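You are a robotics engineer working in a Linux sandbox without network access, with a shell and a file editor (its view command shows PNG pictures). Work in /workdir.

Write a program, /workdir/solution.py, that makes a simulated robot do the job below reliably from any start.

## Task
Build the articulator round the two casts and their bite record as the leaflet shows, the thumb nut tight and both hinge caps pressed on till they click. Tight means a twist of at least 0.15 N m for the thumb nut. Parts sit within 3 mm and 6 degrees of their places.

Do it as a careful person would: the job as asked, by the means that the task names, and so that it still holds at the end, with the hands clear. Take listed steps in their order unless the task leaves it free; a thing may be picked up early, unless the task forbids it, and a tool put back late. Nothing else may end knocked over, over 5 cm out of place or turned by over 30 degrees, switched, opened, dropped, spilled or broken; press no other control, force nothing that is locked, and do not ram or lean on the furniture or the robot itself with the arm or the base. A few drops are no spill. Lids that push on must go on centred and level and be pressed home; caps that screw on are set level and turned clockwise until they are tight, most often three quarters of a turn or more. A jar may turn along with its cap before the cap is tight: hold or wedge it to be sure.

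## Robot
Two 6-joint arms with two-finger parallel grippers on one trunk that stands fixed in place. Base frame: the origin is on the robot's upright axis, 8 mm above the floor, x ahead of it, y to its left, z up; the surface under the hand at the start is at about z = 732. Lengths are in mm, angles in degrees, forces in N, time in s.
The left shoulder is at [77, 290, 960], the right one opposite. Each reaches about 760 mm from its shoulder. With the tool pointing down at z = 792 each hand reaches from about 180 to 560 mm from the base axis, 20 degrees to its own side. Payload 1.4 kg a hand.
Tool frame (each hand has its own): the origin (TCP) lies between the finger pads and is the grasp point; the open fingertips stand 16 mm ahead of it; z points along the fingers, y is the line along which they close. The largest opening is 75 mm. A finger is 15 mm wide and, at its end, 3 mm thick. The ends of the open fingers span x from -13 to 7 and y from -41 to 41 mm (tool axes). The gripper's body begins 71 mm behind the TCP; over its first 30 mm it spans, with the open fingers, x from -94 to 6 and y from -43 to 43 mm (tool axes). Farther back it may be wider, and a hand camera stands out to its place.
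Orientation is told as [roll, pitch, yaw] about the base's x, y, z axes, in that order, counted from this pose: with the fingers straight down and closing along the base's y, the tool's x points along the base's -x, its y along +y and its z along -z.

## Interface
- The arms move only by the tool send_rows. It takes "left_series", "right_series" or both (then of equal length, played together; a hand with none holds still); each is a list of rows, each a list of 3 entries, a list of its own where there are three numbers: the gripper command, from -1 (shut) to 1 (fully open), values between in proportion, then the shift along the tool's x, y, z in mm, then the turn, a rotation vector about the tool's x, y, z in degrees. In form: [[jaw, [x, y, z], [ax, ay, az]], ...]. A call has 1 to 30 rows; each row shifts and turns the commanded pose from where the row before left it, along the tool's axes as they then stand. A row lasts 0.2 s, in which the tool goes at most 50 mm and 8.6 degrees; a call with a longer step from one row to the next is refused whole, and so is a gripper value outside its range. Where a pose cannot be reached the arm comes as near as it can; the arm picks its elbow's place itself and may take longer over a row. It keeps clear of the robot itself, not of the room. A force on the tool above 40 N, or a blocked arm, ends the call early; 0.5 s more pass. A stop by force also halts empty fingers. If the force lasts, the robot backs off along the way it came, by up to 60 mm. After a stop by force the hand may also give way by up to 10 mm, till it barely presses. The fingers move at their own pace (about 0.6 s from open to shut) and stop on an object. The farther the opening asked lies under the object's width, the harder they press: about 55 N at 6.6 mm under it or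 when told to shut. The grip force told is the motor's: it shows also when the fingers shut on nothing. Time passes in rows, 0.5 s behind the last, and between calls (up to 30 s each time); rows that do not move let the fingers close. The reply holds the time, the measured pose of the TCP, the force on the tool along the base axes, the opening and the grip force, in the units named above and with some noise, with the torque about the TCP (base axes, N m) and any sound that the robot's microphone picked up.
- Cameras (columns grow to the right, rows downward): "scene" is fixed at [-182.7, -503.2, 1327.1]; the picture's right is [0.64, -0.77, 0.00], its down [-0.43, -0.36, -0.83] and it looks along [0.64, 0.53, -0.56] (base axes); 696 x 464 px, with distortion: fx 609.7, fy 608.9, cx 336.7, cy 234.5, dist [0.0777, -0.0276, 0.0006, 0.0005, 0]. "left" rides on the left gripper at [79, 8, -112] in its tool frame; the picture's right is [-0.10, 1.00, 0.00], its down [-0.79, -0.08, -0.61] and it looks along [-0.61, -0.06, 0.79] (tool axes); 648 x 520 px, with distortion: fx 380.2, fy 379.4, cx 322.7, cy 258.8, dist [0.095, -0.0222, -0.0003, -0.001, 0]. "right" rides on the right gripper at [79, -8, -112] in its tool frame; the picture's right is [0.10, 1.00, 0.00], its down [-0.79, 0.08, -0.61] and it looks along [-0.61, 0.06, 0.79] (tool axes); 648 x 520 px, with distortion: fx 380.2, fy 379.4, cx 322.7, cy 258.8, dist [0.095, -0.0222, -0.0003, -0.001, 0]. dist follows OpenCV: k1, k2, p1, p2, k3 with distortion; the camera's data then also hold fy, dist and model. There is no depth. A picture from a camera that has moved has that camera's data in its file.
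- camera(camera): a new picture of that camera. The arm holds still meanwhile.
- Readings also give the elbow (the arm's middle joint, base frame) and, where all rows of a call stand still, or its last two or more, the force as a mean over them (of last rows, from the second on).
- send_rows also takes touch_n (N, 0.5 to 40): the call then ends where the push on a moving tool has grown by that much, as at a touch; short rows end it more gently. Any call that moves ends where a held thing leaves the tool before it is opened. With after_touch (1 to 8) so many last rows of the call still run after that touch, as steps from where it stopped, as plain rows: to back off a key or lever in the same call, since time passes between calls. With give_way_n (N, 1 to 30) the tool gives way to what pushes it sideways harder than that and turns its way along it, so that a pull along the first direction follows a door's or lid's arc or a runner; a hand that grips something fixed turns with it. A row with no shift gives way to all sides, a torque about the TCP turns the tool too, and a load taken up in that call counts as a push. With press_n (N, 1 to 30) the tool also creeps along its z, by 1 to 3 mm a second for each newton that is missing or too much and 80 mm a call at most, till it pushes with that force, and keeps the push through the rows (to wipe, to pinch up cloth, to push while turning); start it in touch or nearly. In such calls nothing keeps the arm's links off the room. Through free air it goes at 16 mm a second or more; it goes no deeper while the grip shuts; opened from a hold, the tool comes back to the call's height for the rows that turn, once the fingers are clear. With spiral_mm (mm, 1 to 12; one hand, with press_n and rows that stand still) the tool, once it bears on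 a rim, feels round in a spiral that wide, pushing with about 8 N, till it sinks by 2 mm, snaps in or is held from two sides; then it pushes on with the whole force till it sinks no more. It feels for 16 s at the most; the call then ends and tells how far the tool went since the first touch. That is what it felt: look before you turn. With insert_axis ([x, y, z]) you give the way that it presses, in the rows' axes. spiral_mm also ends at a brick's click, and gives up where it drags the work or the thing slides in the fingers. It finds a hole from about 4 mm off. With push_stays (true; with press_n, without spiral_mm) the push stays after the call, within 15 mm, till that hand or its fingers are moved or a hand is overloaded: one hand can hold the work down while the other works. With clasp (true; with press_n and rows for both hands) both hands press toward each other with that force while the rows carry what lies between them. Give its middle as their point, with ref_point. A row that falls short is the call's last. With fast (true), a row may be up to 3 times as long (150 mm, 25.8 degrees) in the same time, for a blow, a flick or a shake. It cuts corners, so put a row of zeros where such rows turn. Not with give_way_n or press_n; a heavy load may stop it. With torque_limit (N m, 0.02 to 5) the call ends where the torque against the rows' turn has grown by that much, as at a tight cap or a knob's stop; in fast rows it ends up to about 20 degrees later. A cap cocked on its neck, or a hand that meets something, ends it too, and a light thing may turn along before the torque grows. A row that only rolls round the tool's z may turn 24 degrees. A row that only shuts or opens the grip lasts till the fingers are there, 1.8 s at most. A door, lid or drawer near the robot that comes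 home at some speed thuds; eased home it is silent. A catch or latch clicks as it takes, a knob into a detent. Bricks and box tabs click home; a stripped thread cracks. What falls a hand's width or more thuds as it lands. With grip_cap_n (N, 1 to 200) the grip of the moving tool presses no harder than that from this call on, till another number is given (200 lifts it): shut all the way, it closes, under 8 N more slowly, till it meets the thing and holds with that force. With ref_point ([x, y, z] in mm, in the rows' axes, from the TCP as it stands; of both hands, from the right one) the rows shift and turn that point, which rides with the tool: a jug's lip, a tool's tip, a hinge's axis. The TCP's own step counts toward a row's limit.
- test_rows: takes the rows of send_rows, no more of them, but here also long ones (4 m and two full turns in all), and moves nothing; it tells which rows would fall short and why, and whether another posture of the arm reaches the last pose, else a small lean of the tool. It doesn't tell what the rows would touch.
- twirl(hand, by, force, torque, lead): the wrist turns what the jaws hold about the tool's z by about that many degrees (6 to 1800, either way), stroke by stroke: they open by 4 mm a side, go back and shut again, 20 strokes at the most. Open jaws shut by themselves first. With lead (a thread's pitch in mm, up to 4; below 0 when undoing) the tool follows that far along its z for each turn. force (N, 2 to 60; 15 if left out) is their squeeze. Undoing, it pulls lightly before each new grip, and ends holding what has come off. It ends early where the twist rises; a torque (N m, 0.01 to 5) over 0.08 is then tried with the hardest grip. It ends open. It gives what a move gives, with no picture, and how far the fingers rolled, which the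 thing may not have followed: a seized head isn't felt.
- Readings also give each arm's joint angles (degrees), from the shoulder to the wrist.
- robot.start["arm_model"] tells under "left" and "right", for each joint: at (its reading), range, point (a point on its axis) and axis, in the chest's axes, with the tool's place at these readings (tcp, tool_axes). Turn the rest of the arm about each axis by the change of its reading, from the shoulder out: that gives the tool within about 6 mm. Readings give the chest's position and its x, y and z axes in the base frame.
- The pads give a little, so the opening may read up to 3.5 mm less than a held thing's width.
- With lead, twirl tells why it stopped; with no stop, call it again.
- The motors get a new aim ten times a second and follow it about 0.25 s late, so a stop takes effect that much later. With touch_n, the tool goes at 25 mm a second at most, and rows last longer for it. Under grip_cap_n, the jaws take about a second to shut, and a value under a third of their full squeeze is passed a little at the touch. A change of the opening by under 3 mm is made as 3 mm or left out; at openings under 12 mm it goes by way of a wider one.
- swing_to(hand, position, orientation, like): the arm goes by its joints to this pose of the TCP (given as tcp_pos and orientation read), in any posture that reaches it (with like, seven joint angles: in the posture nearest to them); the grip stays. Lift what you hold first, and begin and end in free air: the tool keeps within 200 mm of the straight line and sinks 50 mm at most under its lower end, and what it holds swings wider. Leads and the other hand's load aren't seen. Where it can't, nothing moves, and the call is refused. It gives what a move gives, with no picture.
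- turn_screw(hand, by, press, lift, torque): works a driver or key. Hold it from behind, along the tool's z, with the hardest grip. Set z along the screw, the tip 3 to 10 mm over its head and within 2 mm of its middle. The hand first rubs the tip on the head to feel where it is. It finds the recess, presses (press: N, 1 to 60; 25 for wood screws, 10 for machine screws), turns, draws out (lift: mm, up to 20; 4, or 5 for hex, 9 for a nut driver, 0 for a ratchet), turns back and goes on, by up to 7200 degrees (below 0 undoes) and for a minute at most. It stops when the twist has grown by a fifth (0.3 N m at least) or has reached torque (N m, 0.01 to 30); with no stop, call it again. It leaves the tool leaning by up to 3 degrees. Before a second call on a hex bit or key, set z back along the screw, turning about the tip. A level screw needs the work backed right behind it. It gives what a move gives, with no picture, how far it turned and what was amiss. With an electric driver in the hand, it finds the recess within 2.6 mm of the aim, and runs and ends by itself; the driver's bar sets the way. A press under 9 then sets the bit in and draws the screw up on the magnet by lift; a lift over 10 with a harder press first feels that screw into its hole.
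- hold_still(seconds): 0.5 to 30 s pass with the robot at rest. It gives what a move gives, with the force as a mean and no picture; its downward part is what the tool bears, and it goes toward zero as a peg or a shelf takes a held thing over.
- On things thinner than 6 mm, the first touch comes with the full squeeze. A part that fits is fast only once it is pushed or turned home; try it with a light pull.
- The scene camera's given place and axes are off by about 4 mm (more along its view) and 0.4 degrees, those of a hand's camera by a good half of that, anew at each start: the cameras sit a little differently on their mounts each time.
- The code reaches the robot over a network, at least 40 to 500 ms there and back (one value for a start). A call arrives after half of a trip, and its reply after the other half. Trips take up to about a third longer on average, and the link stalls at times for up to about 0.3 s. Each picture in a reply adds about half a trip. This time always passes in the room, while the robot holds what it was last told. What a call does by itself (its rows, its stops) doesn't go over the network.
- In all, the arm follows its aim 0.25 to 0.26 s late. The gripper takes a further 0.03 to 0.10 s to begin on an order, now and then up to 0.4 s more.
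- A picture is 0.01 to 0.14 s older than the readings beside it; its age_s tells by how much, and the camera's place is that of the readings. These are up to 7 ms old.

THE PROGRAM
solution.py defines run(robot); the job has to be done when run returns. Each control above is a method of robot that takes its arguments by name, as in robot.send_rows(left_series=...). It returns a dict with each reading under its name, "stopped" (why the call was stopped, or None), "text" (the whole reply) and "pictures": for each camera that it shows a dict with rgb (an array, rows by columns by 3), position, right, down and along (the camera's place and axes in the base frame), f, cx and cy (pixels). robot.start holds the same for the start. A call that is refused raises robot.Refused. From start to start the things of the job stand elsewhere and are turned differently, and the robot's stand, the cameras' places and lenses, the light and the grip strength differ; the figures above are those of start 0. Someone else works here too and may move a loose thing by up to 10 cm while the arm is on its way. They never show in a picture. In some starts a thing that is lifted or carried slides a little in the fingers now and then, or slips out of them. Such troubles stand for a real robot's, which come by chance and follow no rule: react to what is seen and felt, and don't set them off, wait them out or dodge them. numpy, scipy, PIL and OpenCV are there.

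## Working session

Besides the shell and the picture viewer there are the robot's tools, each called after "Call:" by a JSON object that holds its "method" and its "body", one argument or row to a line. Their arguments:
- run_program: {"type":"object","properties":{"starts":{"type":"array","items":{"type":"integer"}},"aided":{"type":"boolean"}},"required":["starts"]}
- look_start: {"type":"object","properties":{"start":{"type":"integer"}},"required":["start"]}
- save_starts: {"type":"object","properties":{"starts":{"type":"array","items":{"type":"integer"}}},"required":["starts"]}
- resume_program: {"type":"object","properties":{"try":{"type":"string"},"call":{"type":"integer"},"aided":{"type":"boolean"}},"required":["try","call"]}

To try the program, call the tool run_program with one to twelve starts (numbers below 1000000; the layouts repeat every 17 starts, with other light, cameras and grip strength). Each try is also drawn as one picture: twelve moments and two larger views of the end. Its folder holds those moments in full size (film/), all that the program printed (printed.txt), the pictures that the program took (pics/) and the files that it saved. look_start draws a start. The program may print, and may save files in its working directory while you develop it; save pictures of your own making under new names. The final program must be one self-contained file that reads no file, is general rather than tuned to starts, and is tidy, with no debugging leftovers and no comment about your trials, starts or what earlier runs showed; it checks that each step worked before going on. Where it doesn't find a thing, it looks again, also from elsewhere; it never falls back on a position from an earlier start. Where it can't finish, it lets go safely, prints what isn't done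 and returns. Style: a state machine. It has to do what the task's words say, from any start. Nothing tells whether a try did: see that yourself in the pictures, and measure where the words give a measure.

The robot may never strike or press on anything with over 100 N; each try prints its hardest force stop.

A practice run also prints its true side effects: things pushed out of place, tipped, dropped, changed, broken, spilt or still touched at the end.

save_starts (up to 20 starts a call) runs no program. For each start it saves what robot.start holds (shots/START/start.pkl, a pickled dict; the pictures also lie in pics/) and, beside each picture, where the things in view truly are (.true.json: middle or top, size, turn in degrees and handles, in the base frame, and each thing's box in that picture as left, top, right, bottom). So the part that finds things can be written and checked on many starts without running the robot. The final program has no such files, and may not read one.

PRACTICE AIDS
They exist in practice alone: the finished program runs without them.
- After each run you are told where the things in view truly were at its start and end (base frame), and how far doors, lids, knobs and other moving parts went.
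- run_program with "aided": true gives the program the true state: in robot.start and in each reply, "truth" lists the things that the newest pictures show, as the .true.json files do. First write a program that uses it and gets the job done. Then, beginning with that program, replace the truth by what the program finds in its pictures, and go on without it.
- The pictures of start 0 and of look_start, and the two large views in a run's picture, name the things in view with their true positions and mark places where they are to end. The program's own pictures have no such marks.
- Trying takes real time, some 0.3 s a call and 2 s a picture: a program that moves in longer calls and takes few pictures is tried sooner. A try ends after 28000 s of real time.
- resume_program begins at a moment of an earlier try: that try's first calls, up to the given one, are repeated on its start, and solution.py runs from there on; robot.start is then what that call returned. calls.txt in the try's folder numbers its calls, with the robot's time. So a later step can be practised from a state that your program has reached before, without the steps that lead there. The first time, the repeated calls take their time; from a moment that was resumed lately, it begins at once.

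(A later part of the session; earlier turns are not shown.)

```bash
cd /workdir && cat src/j_job.py
```

```text
# ---------------------------------------------------------------------------
# The job: each state does one thing, checks it, and names the state to follow
# ---------------------------------------------------------------------------

VIEWPOINTS = ((330, 90, 1005, 0, 15), (380, 60, 1010, 0, 28), (290, 80, 990, 0, 0), (290, 300, 990, 0, 0),
              (370, 290, 1030, 0, 27), (400, 370, 1030, 20, 20))
NEAR, FAR = (150, 210), (270, 220, 170)             # mm between the fingers and what the camera looks at
PECKS = [(0, 0), (0, 0)] + [radius * rot("z", angle)[:2, 0] for radius, angle in
                            zip((0.9,) * 4 + (1.5,) * 4, (0, 180, 90, 270, 45, 225, 135, 315))]
DIP = np.array([0, 0.45, 0, 0, 0, 0])
WITH_PLAY = (LOWER_CAST, RECORD, UPPER_CAST, ARM, NUT, CAP)
WELL_SEATED, JUST_SEATED = (2.2, 4.0), (3.0, 6.0)   # mm and degrees
MOST_SETBACKS, MOST_VISITS = 10, 60
MOST_TURNS, MOST_RETIGHTENINGS = 10, 3
BEARING_DOWN, DRAWING = 8.0, 4.0                    # N
BINDING, TIGHT = 0.17, 0.42                         # N m as read, of which about 0.1 is the joints' friction


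class Job:
    def __init__(self, robot):
        self.robot, self.world = robot, World(robot)
        self.hand = self.world.left
        self.part = self.move = self.touch = self.stroke = None
        self.retightenings = 0
        self.visits, self.setbacks, self.silent_presses = (collections.Counter() for _ in range(3))

    def run(self):
        state = self.prepare
        while state:
            self.visits[state.__name__, self.part] += 1
            if self.visits[state.__name__, self.part] > MOST_VISITS:
                state = self.finish
            try:
                self.listen()
                state = state()
            except (Setback, self.robot.Refused) as trouble:
                print(f"{state.__name__}, {self.part.name if self.part else 'bench'}: {trouble}")
                self.setbacks[self.part] += 1
                if state in (self.approach, self.grip, self.insert):
                    self.part.mishaps[self.move.hand, self.move.grip, self.move.tilt] += 1.5
                state = self.recover if self.setbacks[self.part] <= MOST_SETBACKS + 3 else self.finish

    # What is at hand

    @property
    def due(self):
        return next((part for part in self.world.parts if not part.done), None)

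    @property
    def held(self):
        return self.part if self.part and self.part.parent is self.hand.tool else None

    @property
    def emptied(self):
        return self.held and self.hand.gap < self.move.grip.width / 3

    @property
    def target(self):
        if self.move.stopover:
            return self.move.stopover[0].placed @ self.move.stopover[1]
        return self.world.seat_of(self.part)

    @property
    def mouth(self):
        return self.mouth_of(self.move.stopover[0] if self.move.stopover else self.world.frame)

    @property
    def lead(self):
        return apply(self.part.rest, self.part.kind.lead)

    @property
    def height(self):
        return self.height_over(self.target)

    @property
    def skew(self):
        """How far the upper cast is turned against the arm."""
        return wrap(yaw_of(self.world.named["upper cast"].placed) - yaw_of(self.world.named["arm"].placed))

    @property
    def askew(self):
        return abs(self.skew) > 2.8 and self.retightenings < MOST_RETIGHTENINGS

    def mouth_of(self, holder):
        return {self.world.bench: 0, self.world.stand: 25}.get(holder, self.part.kind.mouth)

    def height_over(self, place):
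        return apply(self.part.placed - place, self.part.kind.lead)[2]

    def holding_at(self, height, aside=(0, 0)):
        return shifted(self.target, (*aside, height)) @ inverse(self.part.rest)

    def listen(self):
        """A cap clicks as it goes home, and pops as it comes off."""
        caps = [part for part in self.world.parts if part.kind is CAP]
        while self.hand.sounds:
            clicked = self.hand.sounds.pop(0) != "pop"
            if self.part in caps:
                self.part.fastened = clicked
            elif not clicked:
                for cap in caps:
                    cap.fastened = False

    def accept(self):
        part = self.part
        limits = WELL_SEATED if self.setbacks[part] < 2 else JUST_SEATED
        part.set_on = part.parent is self.world.frame and (part.fastened or part.sits(self.world.seat_of(part), limits))
        return part.set_on

    # Movements

    def travel(self, hand, joints):
        hand.synchronise()
        if np.abs(joints - hand.joints).max() > 1:
            held = self.held if hand is self.hand else None
            for leg in Room(self.world, hand, [held]).way(joints, held):
                hand.follow(leg)

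    def go_to(self, tool):
        self.travel(self.hand, self.hand.joints_for(tool))

    def take_over(self, hand, opening):
        self.travel(hand.other, PARKED)
        self.hand = hand
        if hand.opening != opening:
            hand.set_jaws(opening)

    def rise(self, by):
        self.hand.follow(self.hand.line(self.hand.joints, Room(self.world, self.hand).above(self.hand.tool.placed, by, 0), 6))

    def watch(self, complaint):
        """Complains unless the part shows where it should be, or something stands in front of it."""
        sight = self.world.look(self.hand)
        if self.part not in sight.confirmed + sight.screened or self.emptied:
            raise Setback(complaint)

    def look_round(self, point, distances=NEAR):
        for hand in (self.hand, self.hand.other):
            for tool in Room(self.world, hand).vantages(point, distances):
                self.take_over(hand, WIDE_OPEN)
                self.go_to(tool)
                yield self.world.look(hand)

    def track_down(self, sights):
        """Where the sights seem to show the part fallen, looks closer; tells whether it is there."""
        world, part = self.world, self.part
        placed = Hunt(world, part, sights).find()
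        if placed is not None:
            placed = Hunt(world, part, sights + list(self.look_round(apply(placed, part.shape.middle)))).confirm(placed)
        if placed is not None and not part.found:
            world.settle(part, placed)
        return part.found

    def touch_down(self):
        """Sets the shut fingers' tips on the part; gives the point of them that bears."""
        def tips(above):
            return touching(touch.attitude, self.part.middle + touch.spot + above * UP)

        touch, hand, tip = self.touch, self.touch.hand, fingertip(self.touch.attitude)
        self.take_over(hand, HALF_OPEN)
        self.go_to(tips(16))
        self.watch("it is not under the fingers")
        hand.set_jaws(0, 30)
        hand.settle(tips(5), tip, slack=1.5)
        for above in (1, -1.5):
            hand.creep(tips(above), tip, free=False)
        return tip

    def lift_off(self):
        self.hand.relax()
        self.rise(20)
        self.hand.set_jaws(HALF_OPEN)

    def take_hold(self):
        """From now on the part rides with the tool; the fingers have squared and centred it."""
        part, move, tool = self.part, self.move, self.hand.tool
        missed = to_twist(inverse(tool.placed @ pose(PAD)) @ part.placed @ move.pick @ pose(PAD))
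        rest = pose(PAD) @ from_twist(missed * [1, 0, 1, 0, 1, 0]) @ pose(-PAD) @ inverse(move.place)
        move.origin = part.parent, part.rest @ move.pick @ inverse(move.place)
        part.attach(tool, rest, in_fingers(rest, spread([0.6, 0.4, 0.5], [0.7, 1.5, 0.8])))

    def give_up_hold(self):
        parent = self.move.stopover[0] if self.move.stopover else self.world.frame
        self.part.attach(parent, inverse(parent.placed) @ self.part.placed, spread([0.6, 0.6, 1.0], 1.2))

    def set_down(self):
        """Lowers the held part onto whatever lies under it."""
        room, skin = Room(self.world, self.hand, [self.part]), apply(self.part.placed, self.part.shape.skin)
        drop = next((drop for drop in range(0, 400, 2) if room.distances(skin - drop * UP).min() < 1), 0)
        self.hand.synchronise()
        self.hand.glide(shifted(self.hand.tool.placed, -drop * UP), free=False)

    def align(self, gate, aside):
        """Poises the part so that a dip of the shoulder alone takes it through the height gate."""
        def poised():
            return hand.tool_at(hand.joints_for(self.holding_at(gate, aside)) - DIP)

        hand = self.hand
        for _ in range(3):
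            off = hand.missing(poised(), self.lead)
            hand.settle(poised(), self.lead, 1 if norm(off[:3]) < 6 else 3)
            if norm(off[:3]) < 6 and norm(off[3:]) < np.radians(2):
                return
            self.watch("it is not seen in the fingers")

    def lower(self, gate, aside):
        """Goes down in steps, the smallest where the part may meet something, and pushes only where it stops."""
        push, goal = 0.0, gate - 1
        while push < 6 and self.height > -4 and not self.part.fastened:
            before = self.height
            self.hand.creep(self.holding_at(goal, aside), self.lead, push, free=False)
            self.listen()
            push = push + 2.5 if before - self.height < 1 else 0
            goal = self.height - (5 if self.part.kind.proud + 2 < self.height < self.mouth - 4 else 2.5)
        self.hand.relax()
        self.world.jostle()

    def centre(self, watched, yaw=0.0):
        """Eases what the fingers hold, till the watched part is in the middle of its play."""
        for clear in (1, 1.2, 2, 2.5, 3):
            shift, turn, _ = watched.misfit(self.world.place_of(watched) @ upright(0, 0, 0, yaw))
            if norm(shift[:2]) < 1.1 and abs(turn) < min(2, 100 / watched.shape.radius):
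                return
            lift = np.clip(clear - shift[2], 0, 2)
            back = pose(watched.middle - shift * [1, 1, 0] + lift * UP, rot("z", -turn)) @ pose(-watched.middle)
            self.hand.creep(back @ self.hand.tool.placed, PAD, free=False)
            self.world.jostle(0.3)
            self.world.look(self.hand)

    # States: finding and fetching

    def prepare(self):
        for hand in self.world.hands:
            self.travel(hand, PARKED)
            for opening in (WIDE_OPEN / 2, WIDE_OPEN):
                hand.set_jaws(opening)
                self.world.study_fingers(hand)
        return self.survey

    def survey(self):
        swing = (0, -15, 15, -28)[self.visits["search", self.world.frame]]
        for hand in self.world.hands:
            self.take_over(hand, WIDE_OPEN)
            side = SIDE[hand.name]
            for x, y, z, yaw, tilt in VIEWPOINTS:
                self.go_to(pose((x, side * y, z), rot("z", side * (yaw + swing)) @ rot("y", -tilt) @ DOWNWARD))
                self.world.look(hand)
        return self.choose

    def choose(self):
        """A part that is missing is sought at once, and again when its turn has come."""
        world = self.world
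        missing = (thing for thing in (world.frame, *world.parts) if not thing.found)
        self.part = next((thing for thing in missing if thing is world.frame or not self.visits["search", thing]), self.due)
        if self.part is None:
            return self.inspect
        if not self.part.found:
            return self.search
        if not self.part.set_on:
            return self.look_ahead
        return self.reach_nut if self.part.kind is NUT else self.press

    def look_ahead(self):
        """A loose part that the growing articulator would wall in is put aside beforehand."""
        world = self.world
        for i, part in enumerate(world.parts):
            if part.found and part.parent is world.bench and part is not self.part:
                later = Planner(world, part, to_come=world.parts[:i])
                if cheapest(later.picks) > 12:
                    picks = Planner(world, part).picks
                    self.move = cheapest(picks) < cheapest(later.picks) - 6 and later.next_move(picks)
                    if self.move:
                        self.part = part
                        return self.approach
        return self.plan

    def plan(self):
        self.move = Planner(self.world, self.part).next_move()
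        return self.approach if self.move else self.make_room

    def make_room(self):
        """No grasp serves: the part is drawn to where one does, or else a part that is in the way is put aside."""
        world, part = self.world, self.part
        self.touch = Planner(world, part).drag()
        if self.touch:
            return self.draw
        loose = [other for other in world.parts if other.found and not other.set_on and other is not part]
        nearest = sorted(loose, key=lambda other: norm(other.middle - part.middle))[:3]
        for others in (others for count in (1, 2, 3) for others in itertools.combinations(nearest, count)):
            without = Planner(world, part, others)
            if without.picks or without.drag():
                planner = Planner(world, others[0])
                self.move = planner.picks and planner.next_move(planner.picks)
                if self.move:
                    self.part = others[0]
                    return self.approach
        raise Setback("no grasp takes it to its seat")

    def draw(self):
        part, tip = self.part, self.touch_down()
        hand, start = self.hand, self.hand.tool.placed
        hand.lean([hand.joints], DRAWING, tip)
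        hand.follow(hand.line(hand.joints, hand.joints_for(shifted(hand.tool.placed, self.touch.shift)), 4), DRAWING, tip, False)
        drawn = shifted(part.placed, apply(hand.tool.placed - start, tip) * [1, 1, 0])
        part.rest = inverse(part.parent.placed) @ drawn
        part.unsettle()
        self.lift_off()
        self.watch("it did not follow the fingers")
        return self.choose

    def approach(self):
        part, move = self.part, self.move
        self.take_over(move.hand, move.grip.opening)
        planned = part.placed
        self.go_to(shifted(planned @ move.pick, hover(part.shape, planned, planned @ move.pick) * UP))
        self.watch("it is no longer there")
        change = to_twist(inverse(planned @ move.pick) @ part.placed @ move.pick)
        return self.choose if norm(change[:3]) > 6 or norm(change[3:]) > np.radians(8) else self.grip

    def grip(self):
        part, move, hand = self.part, self.move, self.hand
        clear = hover(part.shape, part.placed, part.placed @ move.pick)
        hand.settle(shifted(part.placed @ move.pick, (clear - 2) * UP), slack=4)
        hand.glide(shifted(part.placed @ move.pick, 5 * UP), 6)
        self.watch("it is not between the fingers")
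        if norm(hand.missing(part.placed @ move.pick, PAD)[[0, 1, 5]] * [1, 1, 30]) > 12:
            raise Setback("it has moved")
        hand.settle(part.placed @ move.pick, slack=1.2)
        if norm(hand.missing(part.placed @ move.pick, PAD)[:3]) > 4:
            raise Setback("the fingers do not get round it")
        hand.set_jaws(0, part.kind.squeeze)
        if not -5 < hand.gap - move.grip.width < 4:
            raise Setback(f"the fingers closed to {hand.gap} mm")
        self.take_hold()
        return self.lift

    def lift(self):
        holder, rest = self.move.origin
        self.rise(np.clip(self.mouth_of(holder) + 25 - self.height_over(holder.placed @ rest), 10, 120))
        self.watch("it did not come up with the fingers")
        return self.carry if self.height_over(holder.placed @ rest) > self.mouth_of(holder) + 12 else self.lift

    def carry(self):
        part, move = self.part, self.move
        slide = to_twist(pose(-PAD) @ part.rest @ move.place @ pose(PAD))
        if norm(slide * [1, 1, 1, 40, 40, 40]) > 5:
            if Room(self.world, self.hand, [part]).cost(self.holding_at(0), self.mouth + 15, move.grip.opening) > 14:
                return self.turn_back
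        return self.bring

    def turn_back(self):
        """The part is put down to be gripped anew."""
        self.move.stopover = Planner(self.world, self.part).resting_place(self.move)
        return self.bring

    def bring(self):
        self.go_to(self.holding_at(self.mouth + 15))
        self.watch("it is not seen in the fingers")
        if not (self.world.frame.found or self.move.stopover):
            raise Setback("the frame is not where it was")
        off = self.hand.missing(self.holding_at(self.mouth + 15), self.lead)
        return self.insert if norm(off * [1, 1, 1, 80, 80, 80]) < 12 else self.carry

    # States: fitting

    def insert(self):
        gate = self.mouth
        for aside in PECKS:
            self.align(gate, aside)
            self.lower(gate, aside)
            self.watch("it is not seen in the fingers")
            if self.height < self.part.kind.proud:
                return self.release if self.move.stopover or self.part.fastened else self.true_up
            gate = min(self.height, self.mouth)
        raise Setback("it does not go in")

    def true_up(self):
        if self.part.kind in WITH_PLAY:
            self.centre(self.part)
        return self.release

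    def release(self):
        self.give_up_hold()
        self.hand.set_jaws(self.move.grip.opening)
        self.rise(hover(self.part.shape, self.part.placed, self.hand.tool.placed))
        return self.verify

    def verify(self):
        part = self.part
        self.world.jostle(0.5)
        if part in self.world.look(self.hand).confirmed and (self.move.stopover or self.accept()):
            return self.choose
        self.world.belief.loosen(part, part.possible(PLAY), 1.0)
        if not sum(part in sight.confirmed for sight in itertools.islice(self.look_round(part.middle), 2)):
            raise Setback("it is not where it was put")
        if not (self.move.stopover or self.accept()):
            raise Setback("it does not sit right")
        return self.choose

    # States: fastening

    def reach_nut(self):
        self.stroke = stroke = Planner(self.world, self.part).stroke()
        self.take_over(stroke.hand, stroke.opening)
        self.go_to(stroke.tool(self.part.middle + 24 * UP, stroke.halfway))
        self.watch("it is not on the stud")
        self.hand.glide(stroke.tool(self.part.middle + 4 * UP, stroke.halfway))
        return self.grip_nut

    def grip_nut(self):
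        nut, hand, stroke = self.part, self.hand, self.stroke
        yaw = stroke.halfway if nut.fastened else stroke.first - 2 * STROKE_STEP
        hand.follow(stroke.arc(nut.middle + 2 * UP, yaw))
        self.world.jostle()
        self.world.belief.loosen(nut, spread([0, 0, 0.6], 0), 1.0)
        self.watch("it is not on the stud")
        hand.settle(stroke.tool(nut.middle + 1.0 * UP, yaw), slack=2)
        hand.set_jaws(0, nut.kind.squeeze / (2 if nut.fastened else 1))
        if not -4 < hand.gap - nut.kind.grips[0].width < 4:
            raise Setback(f"the fingers closed to {hand.gap} mm")
        if not nut.fastened:
            return self.straighten_cast
        return self.slacken if self.askew else self.centre_arm

    def straighten_cast(self):
        """As long as nothing bears down on it, the upper cast turns along with the nut."""
        stroke = self.stroke
        middle = stroke.middle
        for lift in (1, 2, 3):
            self.world.jostle(0.5)
            self.world.look(self.hand)
            if -0.5 < self.skew < 3:
                break
            self.hand.follow(stroke.arc(middle + lift * UP, stroke.yaw + 1.3 * (1.5 - self.skew)), free=False)
        return self.tighten

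    def tighten(self):
        """Turns on step by step, reading the twist, till the stroke ends or the nut stands against the full twist."""
        nut, hand, stroke = self.part, self.hand, self.stroke
        path = np.array([hand.joints] + stroke.drawn_arc(self.world.place_of(nut)))
        ways = np.tanh((path[np.minimum(np.arange(len(path)) + 8, len(path) - 1)] - np.roll(path, 1, 0)) / 0.02)
        at, twist, wary, firm = 0, 0.0, 0, 0
        hand.lean([hand.joints], BEARING_DOWN)
        while at < len(path) - 1 and not nut.fastened:
            steps = (8, 16, 24) if not wary else (4,) if twist < TIGHT else (1,)
            stops = np.unique(np.minimum(at + np.array(steps), len(path) - 1))
            hand.squeeze = 60 if wary else nut.kind.squeeze
            hand.lean(path[stops] + hand.friction * ways[stops], BEARING_DOWN, twist=max(twist - 0.1, 0))
            at, twist = stops[-1], hand.reading("torque")[2]
            wary = 4 if twist > BINDING else max(wary - 1, 0)
            firm = firm + (3 if twist > TIGHT else 1) if twist > TIGHT - 0.07 else 0
            nut.fastened = firm >= 6
        hand.relax()
        return self.centre_arm if nut.fastened else self.open_nut

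    def open_nut(self):
        self.hand.set_jaws(self.stroke.opening)
        self.stroke.turned += max(self.stroke.first - self.stroke.yaw, 90)
        if self.stroke.turned > MOST_TURNS * 360 and not self.part.fastened:
            self.part.set_on = False
            raise Setback("it does not get tight")
        return self.grip_nut

    def slacken(self):
        """Undoes the nut just enough for the upper cast to come free of the arm."""
        stroke = self.stroke
        self.part.fastened = False
        self.retightenings += 1
        self.hand.squeeze = 60
        self.hand.follow(stroke.arc(stroke.middle + 0.5 * UP, stroke.yaw + 36), free=False)
        self.world.jostle()
        return self.straighten_cast

    def centre_arm(self):
        """The tight nut is a handle for the arm and the upper cast."""
        self.world.jostle(0.5)
        self.world.look(self.hand)
        if self.askew:
            return self.open_nut
        self.centre(self.world.named["arm"], -self.skew / 6)
        self.hand.relax()
        self.hand.set_jaws(self.stroke.opening)
        self.rise(24)
        self.world.jostle()
        self.watch("it is not on the stud")
        return self.choose

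    def press(self):
        """Presses the cap with the shut fingers' tips, harder and harder till it clicks."""
        self.touch = min(Planner(self.world, self.part).touches(np.zeros(3)), key=lambda touch: touch.cost, default=None)
        if not self.touch:
            raise Setback("neither hand gets at it")
        tip = self.touch_down()
        for force in range(6, 36, 4):
            self.hand.lean([self.hand.joints], force, tip)
            self.listen()
            if self.part.fastened:
                break
        self.lift_off()
        return self.check_cap

    def check_cap(self):
        """A cap that gives no click when pressed again, but stands no higher than its seat, has clicked unheard."""
        cap = self.part
        self.world.jostle(0.5)
        self.world.belief.loosen(cap, spread([0, 0, 1.5], 0), 1.0)
        self.watch("it is not on its post")
        self.silent_presses[cap] += not cap.fastened
        if not cap.fastened and self.silent_presses[cap] % 2 == 0:
            cap.fastened = cap.set_on = cap.misfit(self.world.seat_of(cap))[0][2] < 1.3
        if not cap.fastened:
            raise Setback("it did not click")
        return self.choose

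    def inspect(self):
        world = self.world
        world.jostle()
        for _ in self.look_round(apply(world.frame.placed, (9, 0, 70))):
            pass
        hung_on_arm = [part for part in world.parts if part.kind in (UPPER_CAST, ARM, NUT, CAP, PIN)]
        if self.visits["inspect", None] > 3 or all(part.sits(world.place_of(part), WELL_SEATED) for part in hung_on_arm):
            return self.finish
        self.part = world.named["thumb nut"]
        return self.reach_nut

    # States: setbacks and the end

    def recover(self):
        part, hand, world = self.part, self.hand, self.world
        hand.synchronise()
        if self.held and not self.emptied:
            self.rise(np.clip(self.mouth + 15 - self.height, 10, 100))
            world.belief.loosen(part, part.possible(SLID), 1.0)
            world.look(hand)
            return self.carry if self.setbacks[part] % 2 and world.frame.found else self.turn_back
        if self.held:
            part.attach(world.bench, inverse(world.bench.placed) @ part.placed, ANYWHERE)
            part.found, part.fallen = False, True
        if hand.opening == 0:
            hand.set_jaws(hand.gap + SPARE_OPENING)
        self.rise(30)
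        return self.look_again if self.setbacks[part] <= MOST_SETBACKS else self.finish

    def look_again(self):
        sought = self.part
        if sought and sought.found:
            sought.unsettle()
            if not any(sought in sight.confirmed for sight in self.look_round(sought.middle)):
                sought.found = sought.set_on = sought.fastened = False
        return self.choose

    def search(self):
        """Looks round where the thing last was, and from there on all over the bench."""
        world, sought = self.world, self.part
        if world.site is None:
            return self.prepare if self.visits["search", sought] < 4 else self.finish
        last = np.r_[(sought if sought.parent else world.frame).middle[:2], world.bench.placed[2, 3]]
        spots = apply(world.site, list(itertools.product((-110, 60, 230), range(-420, 421, 168), [0])))
        for spot in (last, *spots[np.argsort(norm(spots - last))]):
            sights = list(itertools.takewhile(lambda _: not sought.found, self.look_round(spot, FAR)))
            if sought.found or (sought.parent and sought is not world.frame and self.track_down(sights)):
                return self.choose
        print(f"the {sought.name} is nowhere to be seen")
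        return self.choose if self.visits["search", sought] < 3 else self.finish

    def finish(self):
        with contextlib.suppress(Setback, self.robot.Refused):
            if self.held:
                self.set_down()
        for hand in (self.hand, self.hand.other):
            try:
                if hand.opening == 0:
                    hand.set_jaws(hand.gap + SPARE_OPENING)
                self.travel(hand, PARKED)
            except (Setback, self.robot.Refused) as trouble:
                print(f"the {hand.name} hand is not clear: {trouble}")
        for part in self.world.parts:
            if not part.set_on:
                print(f"not done: the {part.name} is not fitted")
            elif not part.done:
                print(f"not done: the {part.name} is not fastened")
            elif not part.sits(self.world.place_of(part), JUST_SEATED):
                print(f"not done: the {part.name} sits off its place")


def run(robot):
    Job(robot).run()
```

```bash
cd /workdir && cat src/h_world.py src/f_belief.py
```

```text
# ---------------------------------------------------------------------------
# Finding the things and keeping track of them
# ---------------------------------------------------------------------------

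MODEL_ERROR = spread(0.15, 0.1)
CAMERA_ERROR = spread(0.5, 0.15)
ANYWHERE = spread([40, 40, 0.15], [0.15, 0.15, 15])
NUDGED = spread([4, 4, 0.1], [0.1, 0.1, 5])
PLAY = spread([1.5, 1.5, 0.5], [0.8, 0.8, 2])
SLID = spread(3, 5)
TUMBLED = spread(5, [10, 10, 6])
SLIDING = spread([6, 0.3, 7], [1.5, 9, 1.5])
LEVEL = np.linalg.inv(spread([1e3, 1e3, 0.6], [0.9, 0.9, 1e3]))
GOOD_FIT = 0.5


def carried(doubt, frame):
    """A doubt about a frame, in the axes that the frame is given in."""
    return adjoint(frame) @ doubt @ adjoint(frame).T


def in_fingers(rest, doubt):
    return carried(doubt, inverse(rest) @ pose(PAD))


def about_middle(shape, rest, doubt):
    return carried(doubt, pose(shape.middle, rest[:3, :3].T))


class Thing(Node):
    def __init__(self, belief, name, kind, seat=None, base=None):
        self.name, self.kind, self.shape, self.seat, self.base = name, kind, kind.shape, seat, base
        self.found = self.fallen = self.set_on = self.fastened = False
        self.lead_over_twins = 0.0
        self.mishaps = collections.Counter()
        super().__init__(belief, None, np.eye(4), np.zeros((6, 6)))

    def attach(self, parent, rest, doubt):
        super().attach(parent, rest, self.possible(doubt))

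    def possible(self, doubt):
        """A round thing's turn about its own axis neither shows nor matters."""
        keep = np.array([1, 1, 1, 1, 1, self.kind.period != ROUND])
        return doubt * keep * keep[:, None]

    def unsettle(self):
        self.belief.loosen(self, self.slack, 1.0)

    @property
    def slack(self):
        """How it may have moved unnoticed."""
        standing = self.parent.parent is None and not self.fallen
        return self.possible(PLAY if self.done else about_middle(self.shape, self.rest, NUDGED) if standing else SLID)

    @property
    def middle(self):
        return apply(self.placed, self.shape.middle)

    @property
    def done(self):
        return self.set_on and (self.fastened or self.kind not in (NUT, CAP))

    def misfit(self, place):
        """The shift of its middle, its turn and its tilt, counted from a place."""
        off = inverse(place) @ self.placed
        turn = 0.0 if self.kind.period == ROUND else wrap(yaw_of(off), self.kind.period)
        return self.middle - apply(place, self.shape.middle), turn, tilt_of(off)

    def sits(self, place, limits):
        shift, turn, tilt = self.misfit(place)
        if self.kind in (NUT, CAP) and not self.fastened:
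            shift, tilt = (shift - np.clip(shift[2], 0, self.kind.proud - 1) * UP) * [0.45, 0.45, 1], tilt / 2
        return norm(shift) < limits[0] and np.hypot(turn, tilt) < limits[1]

    def turns(self, first=0.0):
        return np.array([upright(0, 0, 0, first + yaw) for yaw in np.arange(0, 360, self.kind.period)])


class World:
    def __init__(self, robot):
        self.robot, self.belief = robot, Belief()
        self.bench = Node(self.belief, None, pose((0, 0, 738)), spread([0, 0, 15], [0.03, 0.03, 0]))
        self.left, self.right = self.hands = [Hand(robot, self.belief, name) for name in SIDE]
        self.left.other, self.right.other = self.right, self.left
        self.frame, self.leaflet, self.stand = fixtures = [
            Thing(self.belief, *named) for named in (("frame", FRAME), ("leaflet", LEAFLET), ("stand", STAND))]
        self.named = {thing.name: thing for thing in fixtures}
        for name, kind, seat, base in STEPS:
            self.named[name] = Thing(self.belief, name, kind, pose(seat), self.named[base])
        self.things = list(self.named.values())
        self.parts = self.things[len(fixtures):]
        self.site = None

    def study_fingers(self, hand):
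        """Finds how the camera sits on its mount from the outlines of the fingers."""
        fit = Fit(hand.picture(), finger_outlines(hand.gap), *self.belief.expect(hand.camera, hand.tool), reach=20)
        if fit.score > GOOD_FIT:
            self.belief.learn(hand.camera, hand.tool, fit.at, fit.information, fit.pull)

    def look(self, hand):
        sight = Sight(self, hand, hand.picture())
        sight.study()
        return sight

    def settle(self, part, placed):
        """Takes a part that has fallen to be where it was found."""
        parent = next((holder for holder, place in self.sockets(part)
                       if norm(apply(placed - holder.placed @ place, part.kind.lead) * [1, 1, 0.4]) < 8
                       and tilt_of(placed) < 20), self.bench)
        part.attach(parent, inverse(parent.placed) @ placed, spread(1.5, 2))
        part.found = part.fallen = True

    def laid_down(self, part):
        """The pose that the part would sink into if it leant on nothing."""
        down = min(part.shape.footings, key=lambda down: part.placed[2, :3] @ down)
        tip = Rotation.align_vectors([-UP], [part.placed[:3, :3] @ down])[0].as_matrix()
        return shifted(part.shape.lying(tip @ part.placed[:3, :3]), (*part.middle[:2], self.bench.placed[2, 3]))

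    def sockets(self, part):
        """What the part can be stuck into, and where."""
        holes = [(self.stand, turn @ pose(IN_STAND[part.name])) for turn in self.stand.turns() if part.name in IN_STAND]
        return holes + [(self.frame, other.seat) for other in self.parts if other.kind is part.kind]

    def solids(self, but):
        return [planes for thing in self.things if thing.found and but not in (thing, thing.parent)
                for planes in screens_of(thing.shape, thing.placed)]

    def vacant(self, thing, position):
        """Whether the thing could lie there: over the bench, and not where another thing is."""
        return self.on_bench(position) and outside(self.solids(thing), position) > 2

    def jostle(self, share=0.1):
        """The frame and all that is on it may have shifted under a touch, but seated parts tend to lie level."""
        self.belief.loosen(self.frame, NUDGED / 200, 1.0)
        for part in self.parts:
            if part.parent is self.frame:
                self.belief.loosen(part, part.possible(share * PLAY), 1.0)
            if part.done:
                self.belief.learn(self.frame, part, upright(*part.rest[:2, 3], part.seat[2, 3], yaw_of(part.rest)), LEVEL)

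    def place_of(self, part):
        """Where the leaflet draws the part."""
        return self.frame.placed @ part.seat

    def seat_of(self, part):
        """The part's place, but centred on what it goes onto."""
        drawn = self.place_of(part)
        if part.base is self.frame:
            return drawn
        carried = part.base.placed @ inverse(part.base.seat) @ part.seat
        meeting = part.kind.lead + max(part.base.seat[2, 3] - part.seat[2, 3], 0) * UP
        return shifted(drawn, (apply(carried, meeting) - apply(drawn, meeting)) * [1, 1, 0])

    def on_bench(self, positions):
        if self.site is None:
            return (np.abs(positions[..., :2] - [500, 0]) < [250, 400]).all(-1)
        return (np.abs(apply(inverse(self.site), positions)[..., :2] - [75, -25]) < [295, 495]).all(-1)


class Sight:
    """What one picture tells of the world."""

    def __init__(self, world, hand, view):
        self.world, self.belief, self.hand, self.camera, self.view = world, world.belief, hand, hand.camera, view
        self.eye, self.gripper = hand.camera.placed, gripper_shape(round(hand.gap))
        self.confirmed, self.screened = [], []

    def study(self):
        """Learns from the surest fits first, so that they guide the others."""
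        world = self.world
        fits = {thing: self.fit(thing) for thing in world.things if thing.found and self.in_view(thing)}
        for thing in sorted(fits, key=lambda thing: -fits[thing].score * min(fits[thing].support, 40) ** 0.25):
            if fits[thing].seen > 0.15:
                self.track(thing)
        self.screened = [thing for thing, fit in fits.items() if fit.seen < 0.25]
        for thing in world.things:
            if not (thing.found or thing.fallen or thing.name in IN_STAND) and (thing is world.frame or world.frame.parent):
                self.find(thing)

    def in_view(self, thing):
        middle = apply(inverse(self.eye), thing.middle)
        return middle[2] > 30 and norm(middle[:2]) - thing.shape.radius < middle[2]

    def screens(self, thing, at):
        """The solids that may hide the thing, in the camera's axes."""
        screens = screens_of(self.gripper, inverse(self.camera.rest))
        middle, back = apply(at, thing.shape.middle), inverse(self.eye)
        for other in self.world.things:
            if other is not thing and other.found:
                other_at = at @ other.rest if other.parent is thing else back @ other.placed
                there = apply(other_at, other.shape.middle)
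                if norm(unit(there) - unit(middle)) < other.shape.radius / norm(there) + thing.shape.radius / norm(middle) + 0.05:
                    screens += screens_of(other.shape, other_at)
        return screens

    def fit(self, thing, slack=None):
        expected, doubt = self.belief.expect(self.camera, thing)
        return self.fit_near(thing, expected, doubt if slack is None else 3 * doubt + slack)

    def fit_near(self, thing, expected, doubt):
        """The best fit within the doubt, by way of a search where that spans more than a few pixels."""
        shape, view, doubt, screens = thing.shape, self.view, doubt + MODEL_ERROR, self.screens(thing, expected)
        fits = [Fit(view, shape, expected, doubt, screens, 5)]
        if fits[0].seen > 0.15 and fits[0].score < 0.93:
            blur, guesses = fits[0].outline.variants(expected, doubt)
            if blur > 2:
                starts = search(view, shape, guesses, screens, 2 * int(min(1.5 * blur + 2, 45)), thing.kind.colour, 2)
                fits += [Fit(view, shape, expected, doubt, screens, 6, start) for _, start in starts]
        return max(fits, key=lambda fit: fit.merit)

    def track(self, thing):
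        fit = self.fit(thing)
        loose, held = thing.parent is self.world.bench, thing.parent is self.hand.tool
        if fit.seen > 0.35 and (fit.score < 0.8 or held):
            slack = thing.possible(in_fingers(thing.rest, SLIDING)) if held else thing.slack
            moved = self.fit_slidden(thing, slack) if held else self.fit(thing, slack)
            if moved.merit > fit.merit + 0.08 and moved.score > GOOD_FIT + 0.05 and moved.seen > 0.3:
                self.belief.loosen(thing, slack, 1.0)
                fit = moved
        if fit.score > GOOD_FIT and fit.seen > 0.2:
            self.learn(thing, fit)
        elif loose and fit.seen > 0.5 and fit.score < 0.3 and thing is not self.world.leaflet:
            thing.found = False
        if thing.kind.twins and loose and fit.score > 0.35 and fit.seen > 0.2:
            self.tell_from_twins(thing, fit.at)

    def tell_from_twins(self, thing, at):
        """Adds up the evidence, picture by picture, for the pose against those that look much like it."""
        own, *others = (Fit(self.view, thing.shape, at @ twin, 10 * MODEL_ERROR, self.screens(thing, at @ twin), 4).evidence
                        for twin in (np.eye(4), *thing.kind.twins))
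        thing.lead_over_twins = leads = 0.8 * thing.lead_over_twins + own - np.array(others)
        if leads.min() < 0:
            thing.attach(thing.parent, thing.rest @ thing.kind.twins[leads.argmin()], NUDGED / 4)
            thing.lead_over_twins = -leads.min()

    def fit_slidden(self, thing, slack):
        """A held thing slides down along the pads and turns about the line between them."""
        expected, doubt = self.belief.expect(self.camera, thing)
        screens, down = self.screens(thing, expected), self.hand.tool.placed[2, :3] * [-1, 0, -1]
        guesses = [inverse(self.camera.rest) @ pose(PAD, rot("y", turn)) @ pose(slide * down - PAD) @ thing.rest
                   for turn in (-36, -27, -19, -12, -7, -3, 0, 3, 7, 12, 19, 27, 36) for slide in range(-4, 21, 4)]
        starts = [start for _, start in search(self.view, thing.shape, guesses, screens, 8, thing.kind.colour, 4)]
        fits = [Fit(self.view, thing.shape, expected, doubt + slack + MODEL_ERROR, screens, 6, start)
                for start in starts + [expected]]
        return max(fits, key=lambda fit: fit.merit)

    def learn(self, thing, fit):
        error = MODEL_ERROR * (100 if thing is self.world.leaflet else 1)
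        self.belief.learn(self.camera, thing, fit.at, fit.information, fit.pull, error)
        self.eye = self.camera.placed
        self.confirmed.append(thing)

    def find(self, thing):
        """Looks for a thing that stands upright anywhere on the bench."""
        world, finds = self.world, []
        bench, doubt = self.belief.expect(self.camera, world.bench)
        for rest in self.proposals(thing)[:10]:
            prior = carried(doubt, inverse(rest)) + thing.possible(ANYWHERE) + MODEL_ERROR
            fit = Fit(self.view, thing.shape, bench @ rest, prior, self.screens(thing, bench @ rest), 8)
            score, seen = (0.45, 0.2) if thing is world.leaflet else (0.6, 0.6)
            if fit.score > score and fit.seen > seen and self.coloured(thing, fit):
                finds.append((fit, rest))
        if not finds:
            return
        fit, rest = max(finds, key=lambda find: find[0].score)
        thing.attach(world.bench, rest, ANYWHERE)
        thing.found, thing.lead_over_twins = True, 0.0
        self.learn(thing, fit)
        if thing.kind.twins:
            self.tell_from_twins(thing, fit.at)
        if world.site is None:
            world.site = thing.placed
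        if thing is world.stand:
            self.fill_stand()

    def coloured(self, thing, fit):
        inner = (fit.outline.pixels - 3 * fit.outline.normals)[fit.outline.contour]
        return not thing.kind.colour or self.view.sample(inner[None], self.view.colour(thing.kind.colour)).mean() > 0.3

    def proposals(self, thing, stances=(np.eye(4),), floors=(0,)):
        """Poses, at these heights over the bench, in which the thing would fit the picture, the likeliest first."""
        world, shape, found = self.world, thing.shape, []
        bench, reach = inverse(self.eye) @ world.bench.placed, 16 + 2 * int(min(shape.radius / 12, 14))
        spots = self.behind_frame if thing is world.leaflet else self.blobs if thing.kind.colour else self.sweep
        for stance in stances:
            for rests in spots(thing, bench, stance, floors):
                guesses = [bench @ rest @ stance for rest in rests]
                for score, start in search(self.view, shape, guesses, self.screens(thing, guesses[0]), reach, thing.kind.colour, 3):
                    start = start @ inverse(stance)
                    position = self.on_plane(bench, start[:3, 3], rests[0][2, 3])
                    found.append((score, upright(*position, yaw_of(inverse(bench) @ start)) @ stance))
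        return [rest for _, rest in sorted(found, key=lambda item: -item[0])]

    def explain(self, but):
        """Marks the gripper and the edges of all known things in the view."""
        known = self.gripper_mask()
        for thing in self.world.things:
            if thing.found and thing is not but:
                at = inverse(self.eye) @ thing.placed
                outline = Outline(self.view, thing.shape, at, self.screens(thing, at), None)
                half = outline.normals[:, ::-1] * [1, -1] * outline.length[:, None] / 2
                dashes = np.stack([outline.pixels - half, outline.pixels + half], 1).round().astype(np.int32)
                cv2.polylines(known, dashes, False, 1, 8 if thing is self.world.leaflet else 4)
        self.view.explain(known)

    def strokes(self):
        """The rays to both ends of each straight edge in the picture that is not explained."""
        view = self.view
        ends = cv2.createLineSegmentDetector().detect(cv2.cvtColor(view.rgb, cv2.COLOR_RGB2GRAY))[0].reshape(-1, 2, 2)
        explained = view.sample(np.linspace(ends[:, 0], ends[:, 1], 12), view.explained).mean(0) > 0.7
        return view.rays(ends).reshape(-1, 2, 3)[(norm(ends[:, 0] - ends[:, 1]) > 20) & ~explained] @ self.eye[:3, :3].T

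    def support(self, points):
        """How clearly the picture shows an edge along each column of points."""
        pixels = self.view.project(apply(inverse(self.eye), points))
        bins = direction_bins((pixels[-1] - pixels[0])[:, ::-1] * [1, -1])
        x, y = np.clip(pixels.round().astype(int), -1, [self.view.width, self.view.height]).T + SEARCH_PAD
        return np.array(self.view.edges)[bins[:, None], y, x].mean(1)

    def gripper_mask(self):
        mask = np.zeros(self.view.rgb.shape[:2], np.uint8)
        for corners in self.gripper.corners:
            hull = cv2.convexHull(self.view.project(apply(inverse(self.camera.rest), corners)).astype(np.int32))
            cv2.polylines(cv2.fillConvexPoly(mask, hull, 1), [hull], True, 1, 9)
        return mask

    def fill_stand(self):
        """The posts and the pin stand in the stand's holes; each is confirmed before it is gripped."""
        world = self.world
        nearer = min(world.stand.turns(), key=lambda turn: norm(apply(world.stand.placed @ turn, IN_STAND["left post"])
                                                                - world.frame.middle))
        for name, hole in IN_STAND.items():
            thing = world.named[name]
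            if thing.parent in (None, world.stand):
                lean = 2.0 if thing.kind is PIN else 0.5
                thing.attach(world.stand, nearer @ pose(hole), spread([0.4, 0.4, 0.3], [lean, lean, 1.5]))
                thing.found = True

    @staticmethod
    def on_plane(bench, ray, height):
        """Where a ray meets the level plane at a height over the bench, in the bench's axes."""
        eye, way = inverse(bench)[:3, 3], ray @ bench[:3, :3]
        return eye + way * (height - eye[2]) / min(way[2], -1e-6)

    def behind_frame(self, *_):
        site = inverse(self.world.bench.placed) @ self.world.site
        yield [site @ upright(x, y, 0, yaw) for x in range(190, 320, 30) for y in range(-120, 121, 40) for yaw in (-4, 0, 4)]

    def blobs(self, thing, bench, stance, floors):
        """For each patch of the thing's colour and size, the ways in which it might lie there."""
        world, shape = self.world, thing.shape
        mask = (self.view.colour(thing.kind.colour) > 0.5) * (1 - self.gripper_mask())
        mask = cv2.morphologyEx(mask, cv2.MORPH_OPEN, np.ones((3, 3), np.uint8))
        _, _, stats, centres = cv2.connectedComponentsWithStats(mask)
        middle, solids, found = apply(stance, shape.middle)[2], world.solids(thing), []
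        for area, ray in zip(stats[1:, cv2.CC_STAT_AREA], self.view.rays(centres)[1:]):
            for floor in floors:
                position = self.on_plane(bench, ray, floor + middle)
                size = shape.radius * self.view.focal[0] / max(apply(bench, position)[2], 1)
                there = apply(world.bench.placed, position)
                if 0.3 < area / size ** 2 < 5 and world.vacant(thing, there):
                    if not floor or outside(solids, there - middle * UP) < 8:
                        yaws = thing.kind.yaws(stance, 15 if shape.radius < 60 else 7.5)
                        found.append((-area, [upright(*position[:2], floor, yaw) for yaw in yaws]))
        return [rests for _, rests in sorted(found, key=lambda item: item[0])[:8]]

    def sweep(self, thing, bench, *_, cell=1.5):
        """The likeliest places of a flat thing's outline, in the picture redrawn as if taken from straight above."""
        middle = thing.shape.middle[2]
        y, x = np.mgrid[-560:660:cell, 180:860:cell].astype(np.float32)
        pixels = self.view.project(apply(bench, np.stack([x, y, np.full_like(x, 2 * middle)], -1)))
        rows, columns = np.nonzero(self.view.inside(pixels))
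        if not len(rows):
            return []
        window = np.s_[rows.min():rows.max() + 1, columns.min():columns.max() + 1]
        x, y, pixels = x[window], y[window], pixels[window]
        shown = padded(self.view.inside(pixels).astype(np.float32), 0)
        maps = [layer * shown for layer in edge_maps(self.view.sample(pixels))]
        points, _, outward, _, contour = thing.shape.seen_from(1e4 * UP + 1)
        chosen = np.flatnonzero(contour)[::max(1, contour.sum() // 60)]
        found = []
        for yaw in np.arange(0, thing.kind.period, 4):
            turn = rot("z", yaw).T
            offsets = np.round(points[chosen] @ turn / cell).astype(int) + SEARCH_PAD
            score = sum(maps[b][row:row + x.shape[0]:2, column:column + x.shape[1]:2]
                        for b, (column, row, _) in zip(direction_bins(outward[chosen] @ turn), offsets))
            _, top, _, (column, row) = cv2.minMaxLoc(score)
            position = np.array([x[2 * row, 2 * column], y[2 * row, 2 * column], middle])
            if top > 0.4 * len(chosen) and self.world.vacant(thing, apply(self.world.bench.placed, position)):
                found.append((-top, [upright(*position[:2], 0, yaw)]))
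        return [rests for _, rests in sorted(found, key=lambda item: item[0])[:4]]
# ---------------------------------------------------------------------------
# What is known: one Kalman filter over the arms' errors and all poses
# ---------------------------------------------------------------------------

class Belief:
    def __init__(self):
        self.slots, self.doubt = {}, np.zeros((0, 0))

    def loosen(self, node, doubt, keep=0.0):
        """Forgets what is known of a node but for the share keep, and adds the doubt."""
        if node not in self.slots:
            self.slots[node] = slice(len(self.doubt), len(self.doubt) + len(doubt))
            self.doubt = np.pad(self.doubt, (0, len(doubt)))
        slot = self.slots[node]
        self.doubt[slot] *= keep
        self.doubt[:, slot] *= keep
        self.doubt[slot, slot] += doubt

    def relation(self, observer, node):
        """The node's pose in the observer's axes, and its slopes with respect to all errors."""
        slopes = np.zeros((6, len(self.doubt)))
        for sign, end in ((1, node), (-1, observer)):
            for link, slope in end.slopes():
                slopes[:, self.slots[link]] += sign * slope
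        placed = node.placed
        return inverse(observer.placed) @ placed, adjoint(inverse(placed)) @ slopes

    def expect(self, observer, node):
        at, slopes = self.relation(observer, node)
        return at, slopes @ self.doubt @ slopes.T

    def learn(self, observer, node, at, information, pull=0.0, floor=0.0):
        total = np.zeros(len(self.doubt))
        for _ in range(2):
            expected, slopes = self.relation(observer, node)
            shared = self.doubt @ slopes.T
            gain = shared @ np.linalg.inv(np.eye(6) + information @ (slopes @ shared + floor))
            step = gain @ (information @ (to_twist(inverse(expected) @ at) + slopes @ total) + pull) - total
            for link, slot in self.slots.items():
                link.correct(step[slot])
            total += step
        self.doubt -= gain @ information @ shared.T
        self.doubt = (self.doubt + self.doubt.T) / 2


class Node:
    """A pose that rides on a parent's pose."""

    def __init__(self, belief, parent, rest, doubt):
        self.belief = belief
        self.attach(parent, rest, doubt)

    def attach(self, parent, rest, doubt):
        self.parent, self.rest = parent, rest
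        self.belief.loosen(self, doubt)

    @property
    def placed(self):
        return self.parent.placed @ self.rest if self.parent else self.rest

    def slopes(self):
        return [(self, adjoint(self.placed))] + (self.parent.slopes() if self.parent else [])

    def correct(self, step):
        self.rest = self.rest @ from_twist(step)


class Errors:
    def __init__(self, belief, values, deviations):
        self.values = np.array(values, float)
        belief.loosen(self, np.diag(np.square(deviations)))

    def correct(self, step):
        self.values += step


JOINT_OFFSET = (0.6, 0.6, 0.8, 2.5, 2.5, 3.0)
JOINT_SAG = np.array([0, 0.2, 0, 0.3, 0, 0])
JOINT_PLAY = np.array([0.12, 0.05, 0.02, 0.03, 0.08, 0.05])
JOINT_WOBBLE = np.array([0.07, 0.08, 0.1, 0.15, 0.15, 0.2])


class Linkage:
    """Where an arm's tool truly is, from the motors' readings."""

    def __init__(self, belief, hand, joints):
        self.belief, self.hand, self.joints, self.play = belief, hand, joints, np.zeros(6)
        self.base = Errors(belief, np.zeros(3), np.full(3, 8.0))
        self.offset = Errors(belief, np.zeros(6), JOINT_OFFSET)
        self.sag = Errors(belief, JOINT_SAG, np.full(6, 0.3))
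        self.wobble = Errors(belief, np.zeros(6), JOINT_WOBBLE)

    def follow(self, joints):
        step = joints - self.joints
        self.joints, self.play = joints, np.clip(self.play - step, -JOINT_PLAY, JOINT_PLAY)
        keep = 0.97 * np.exp(-np.abs(step).sum() / 40)
        self.wobble.values *= keep
        self.belief.loosen(self.wobble, np.diag(JOINT_WOBBLE ** 2) * (1 - keep ** 2), keep)

    def error(self, joints):
        return self.offset.values + self.sag.values * levers(joints) + self.wobble.values + self.play

    def tool_at(self, joints):
        return shifted(forward(self.hand, joints + self.error(joints)), self.base.values)

    def joints_for(self, tool):
        joints = backward(self.hand, shifted(tool, -self.base.values))
        return joints - self.error(joints - self.offset.values)

    @property
    def placed(self):
        return self.tool_at(self.joints)

    def twists(self, joints):
        """The tool's twist in the base's axes for a degree of each joint."""
        points, axes, _ = chain(self.hand, joints + self.error(joints))
        return np.radians(np.c_[np.cross(points + self.base.values, axes), axes].T)

    def slopes(self):
        twists = self.twists(self.joints)
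        return [(self.base, np.eye(6, 3)), (self.offset, twists), (self.wobble, twists),
                (self.sag, twists * levers(self.joints))]
```

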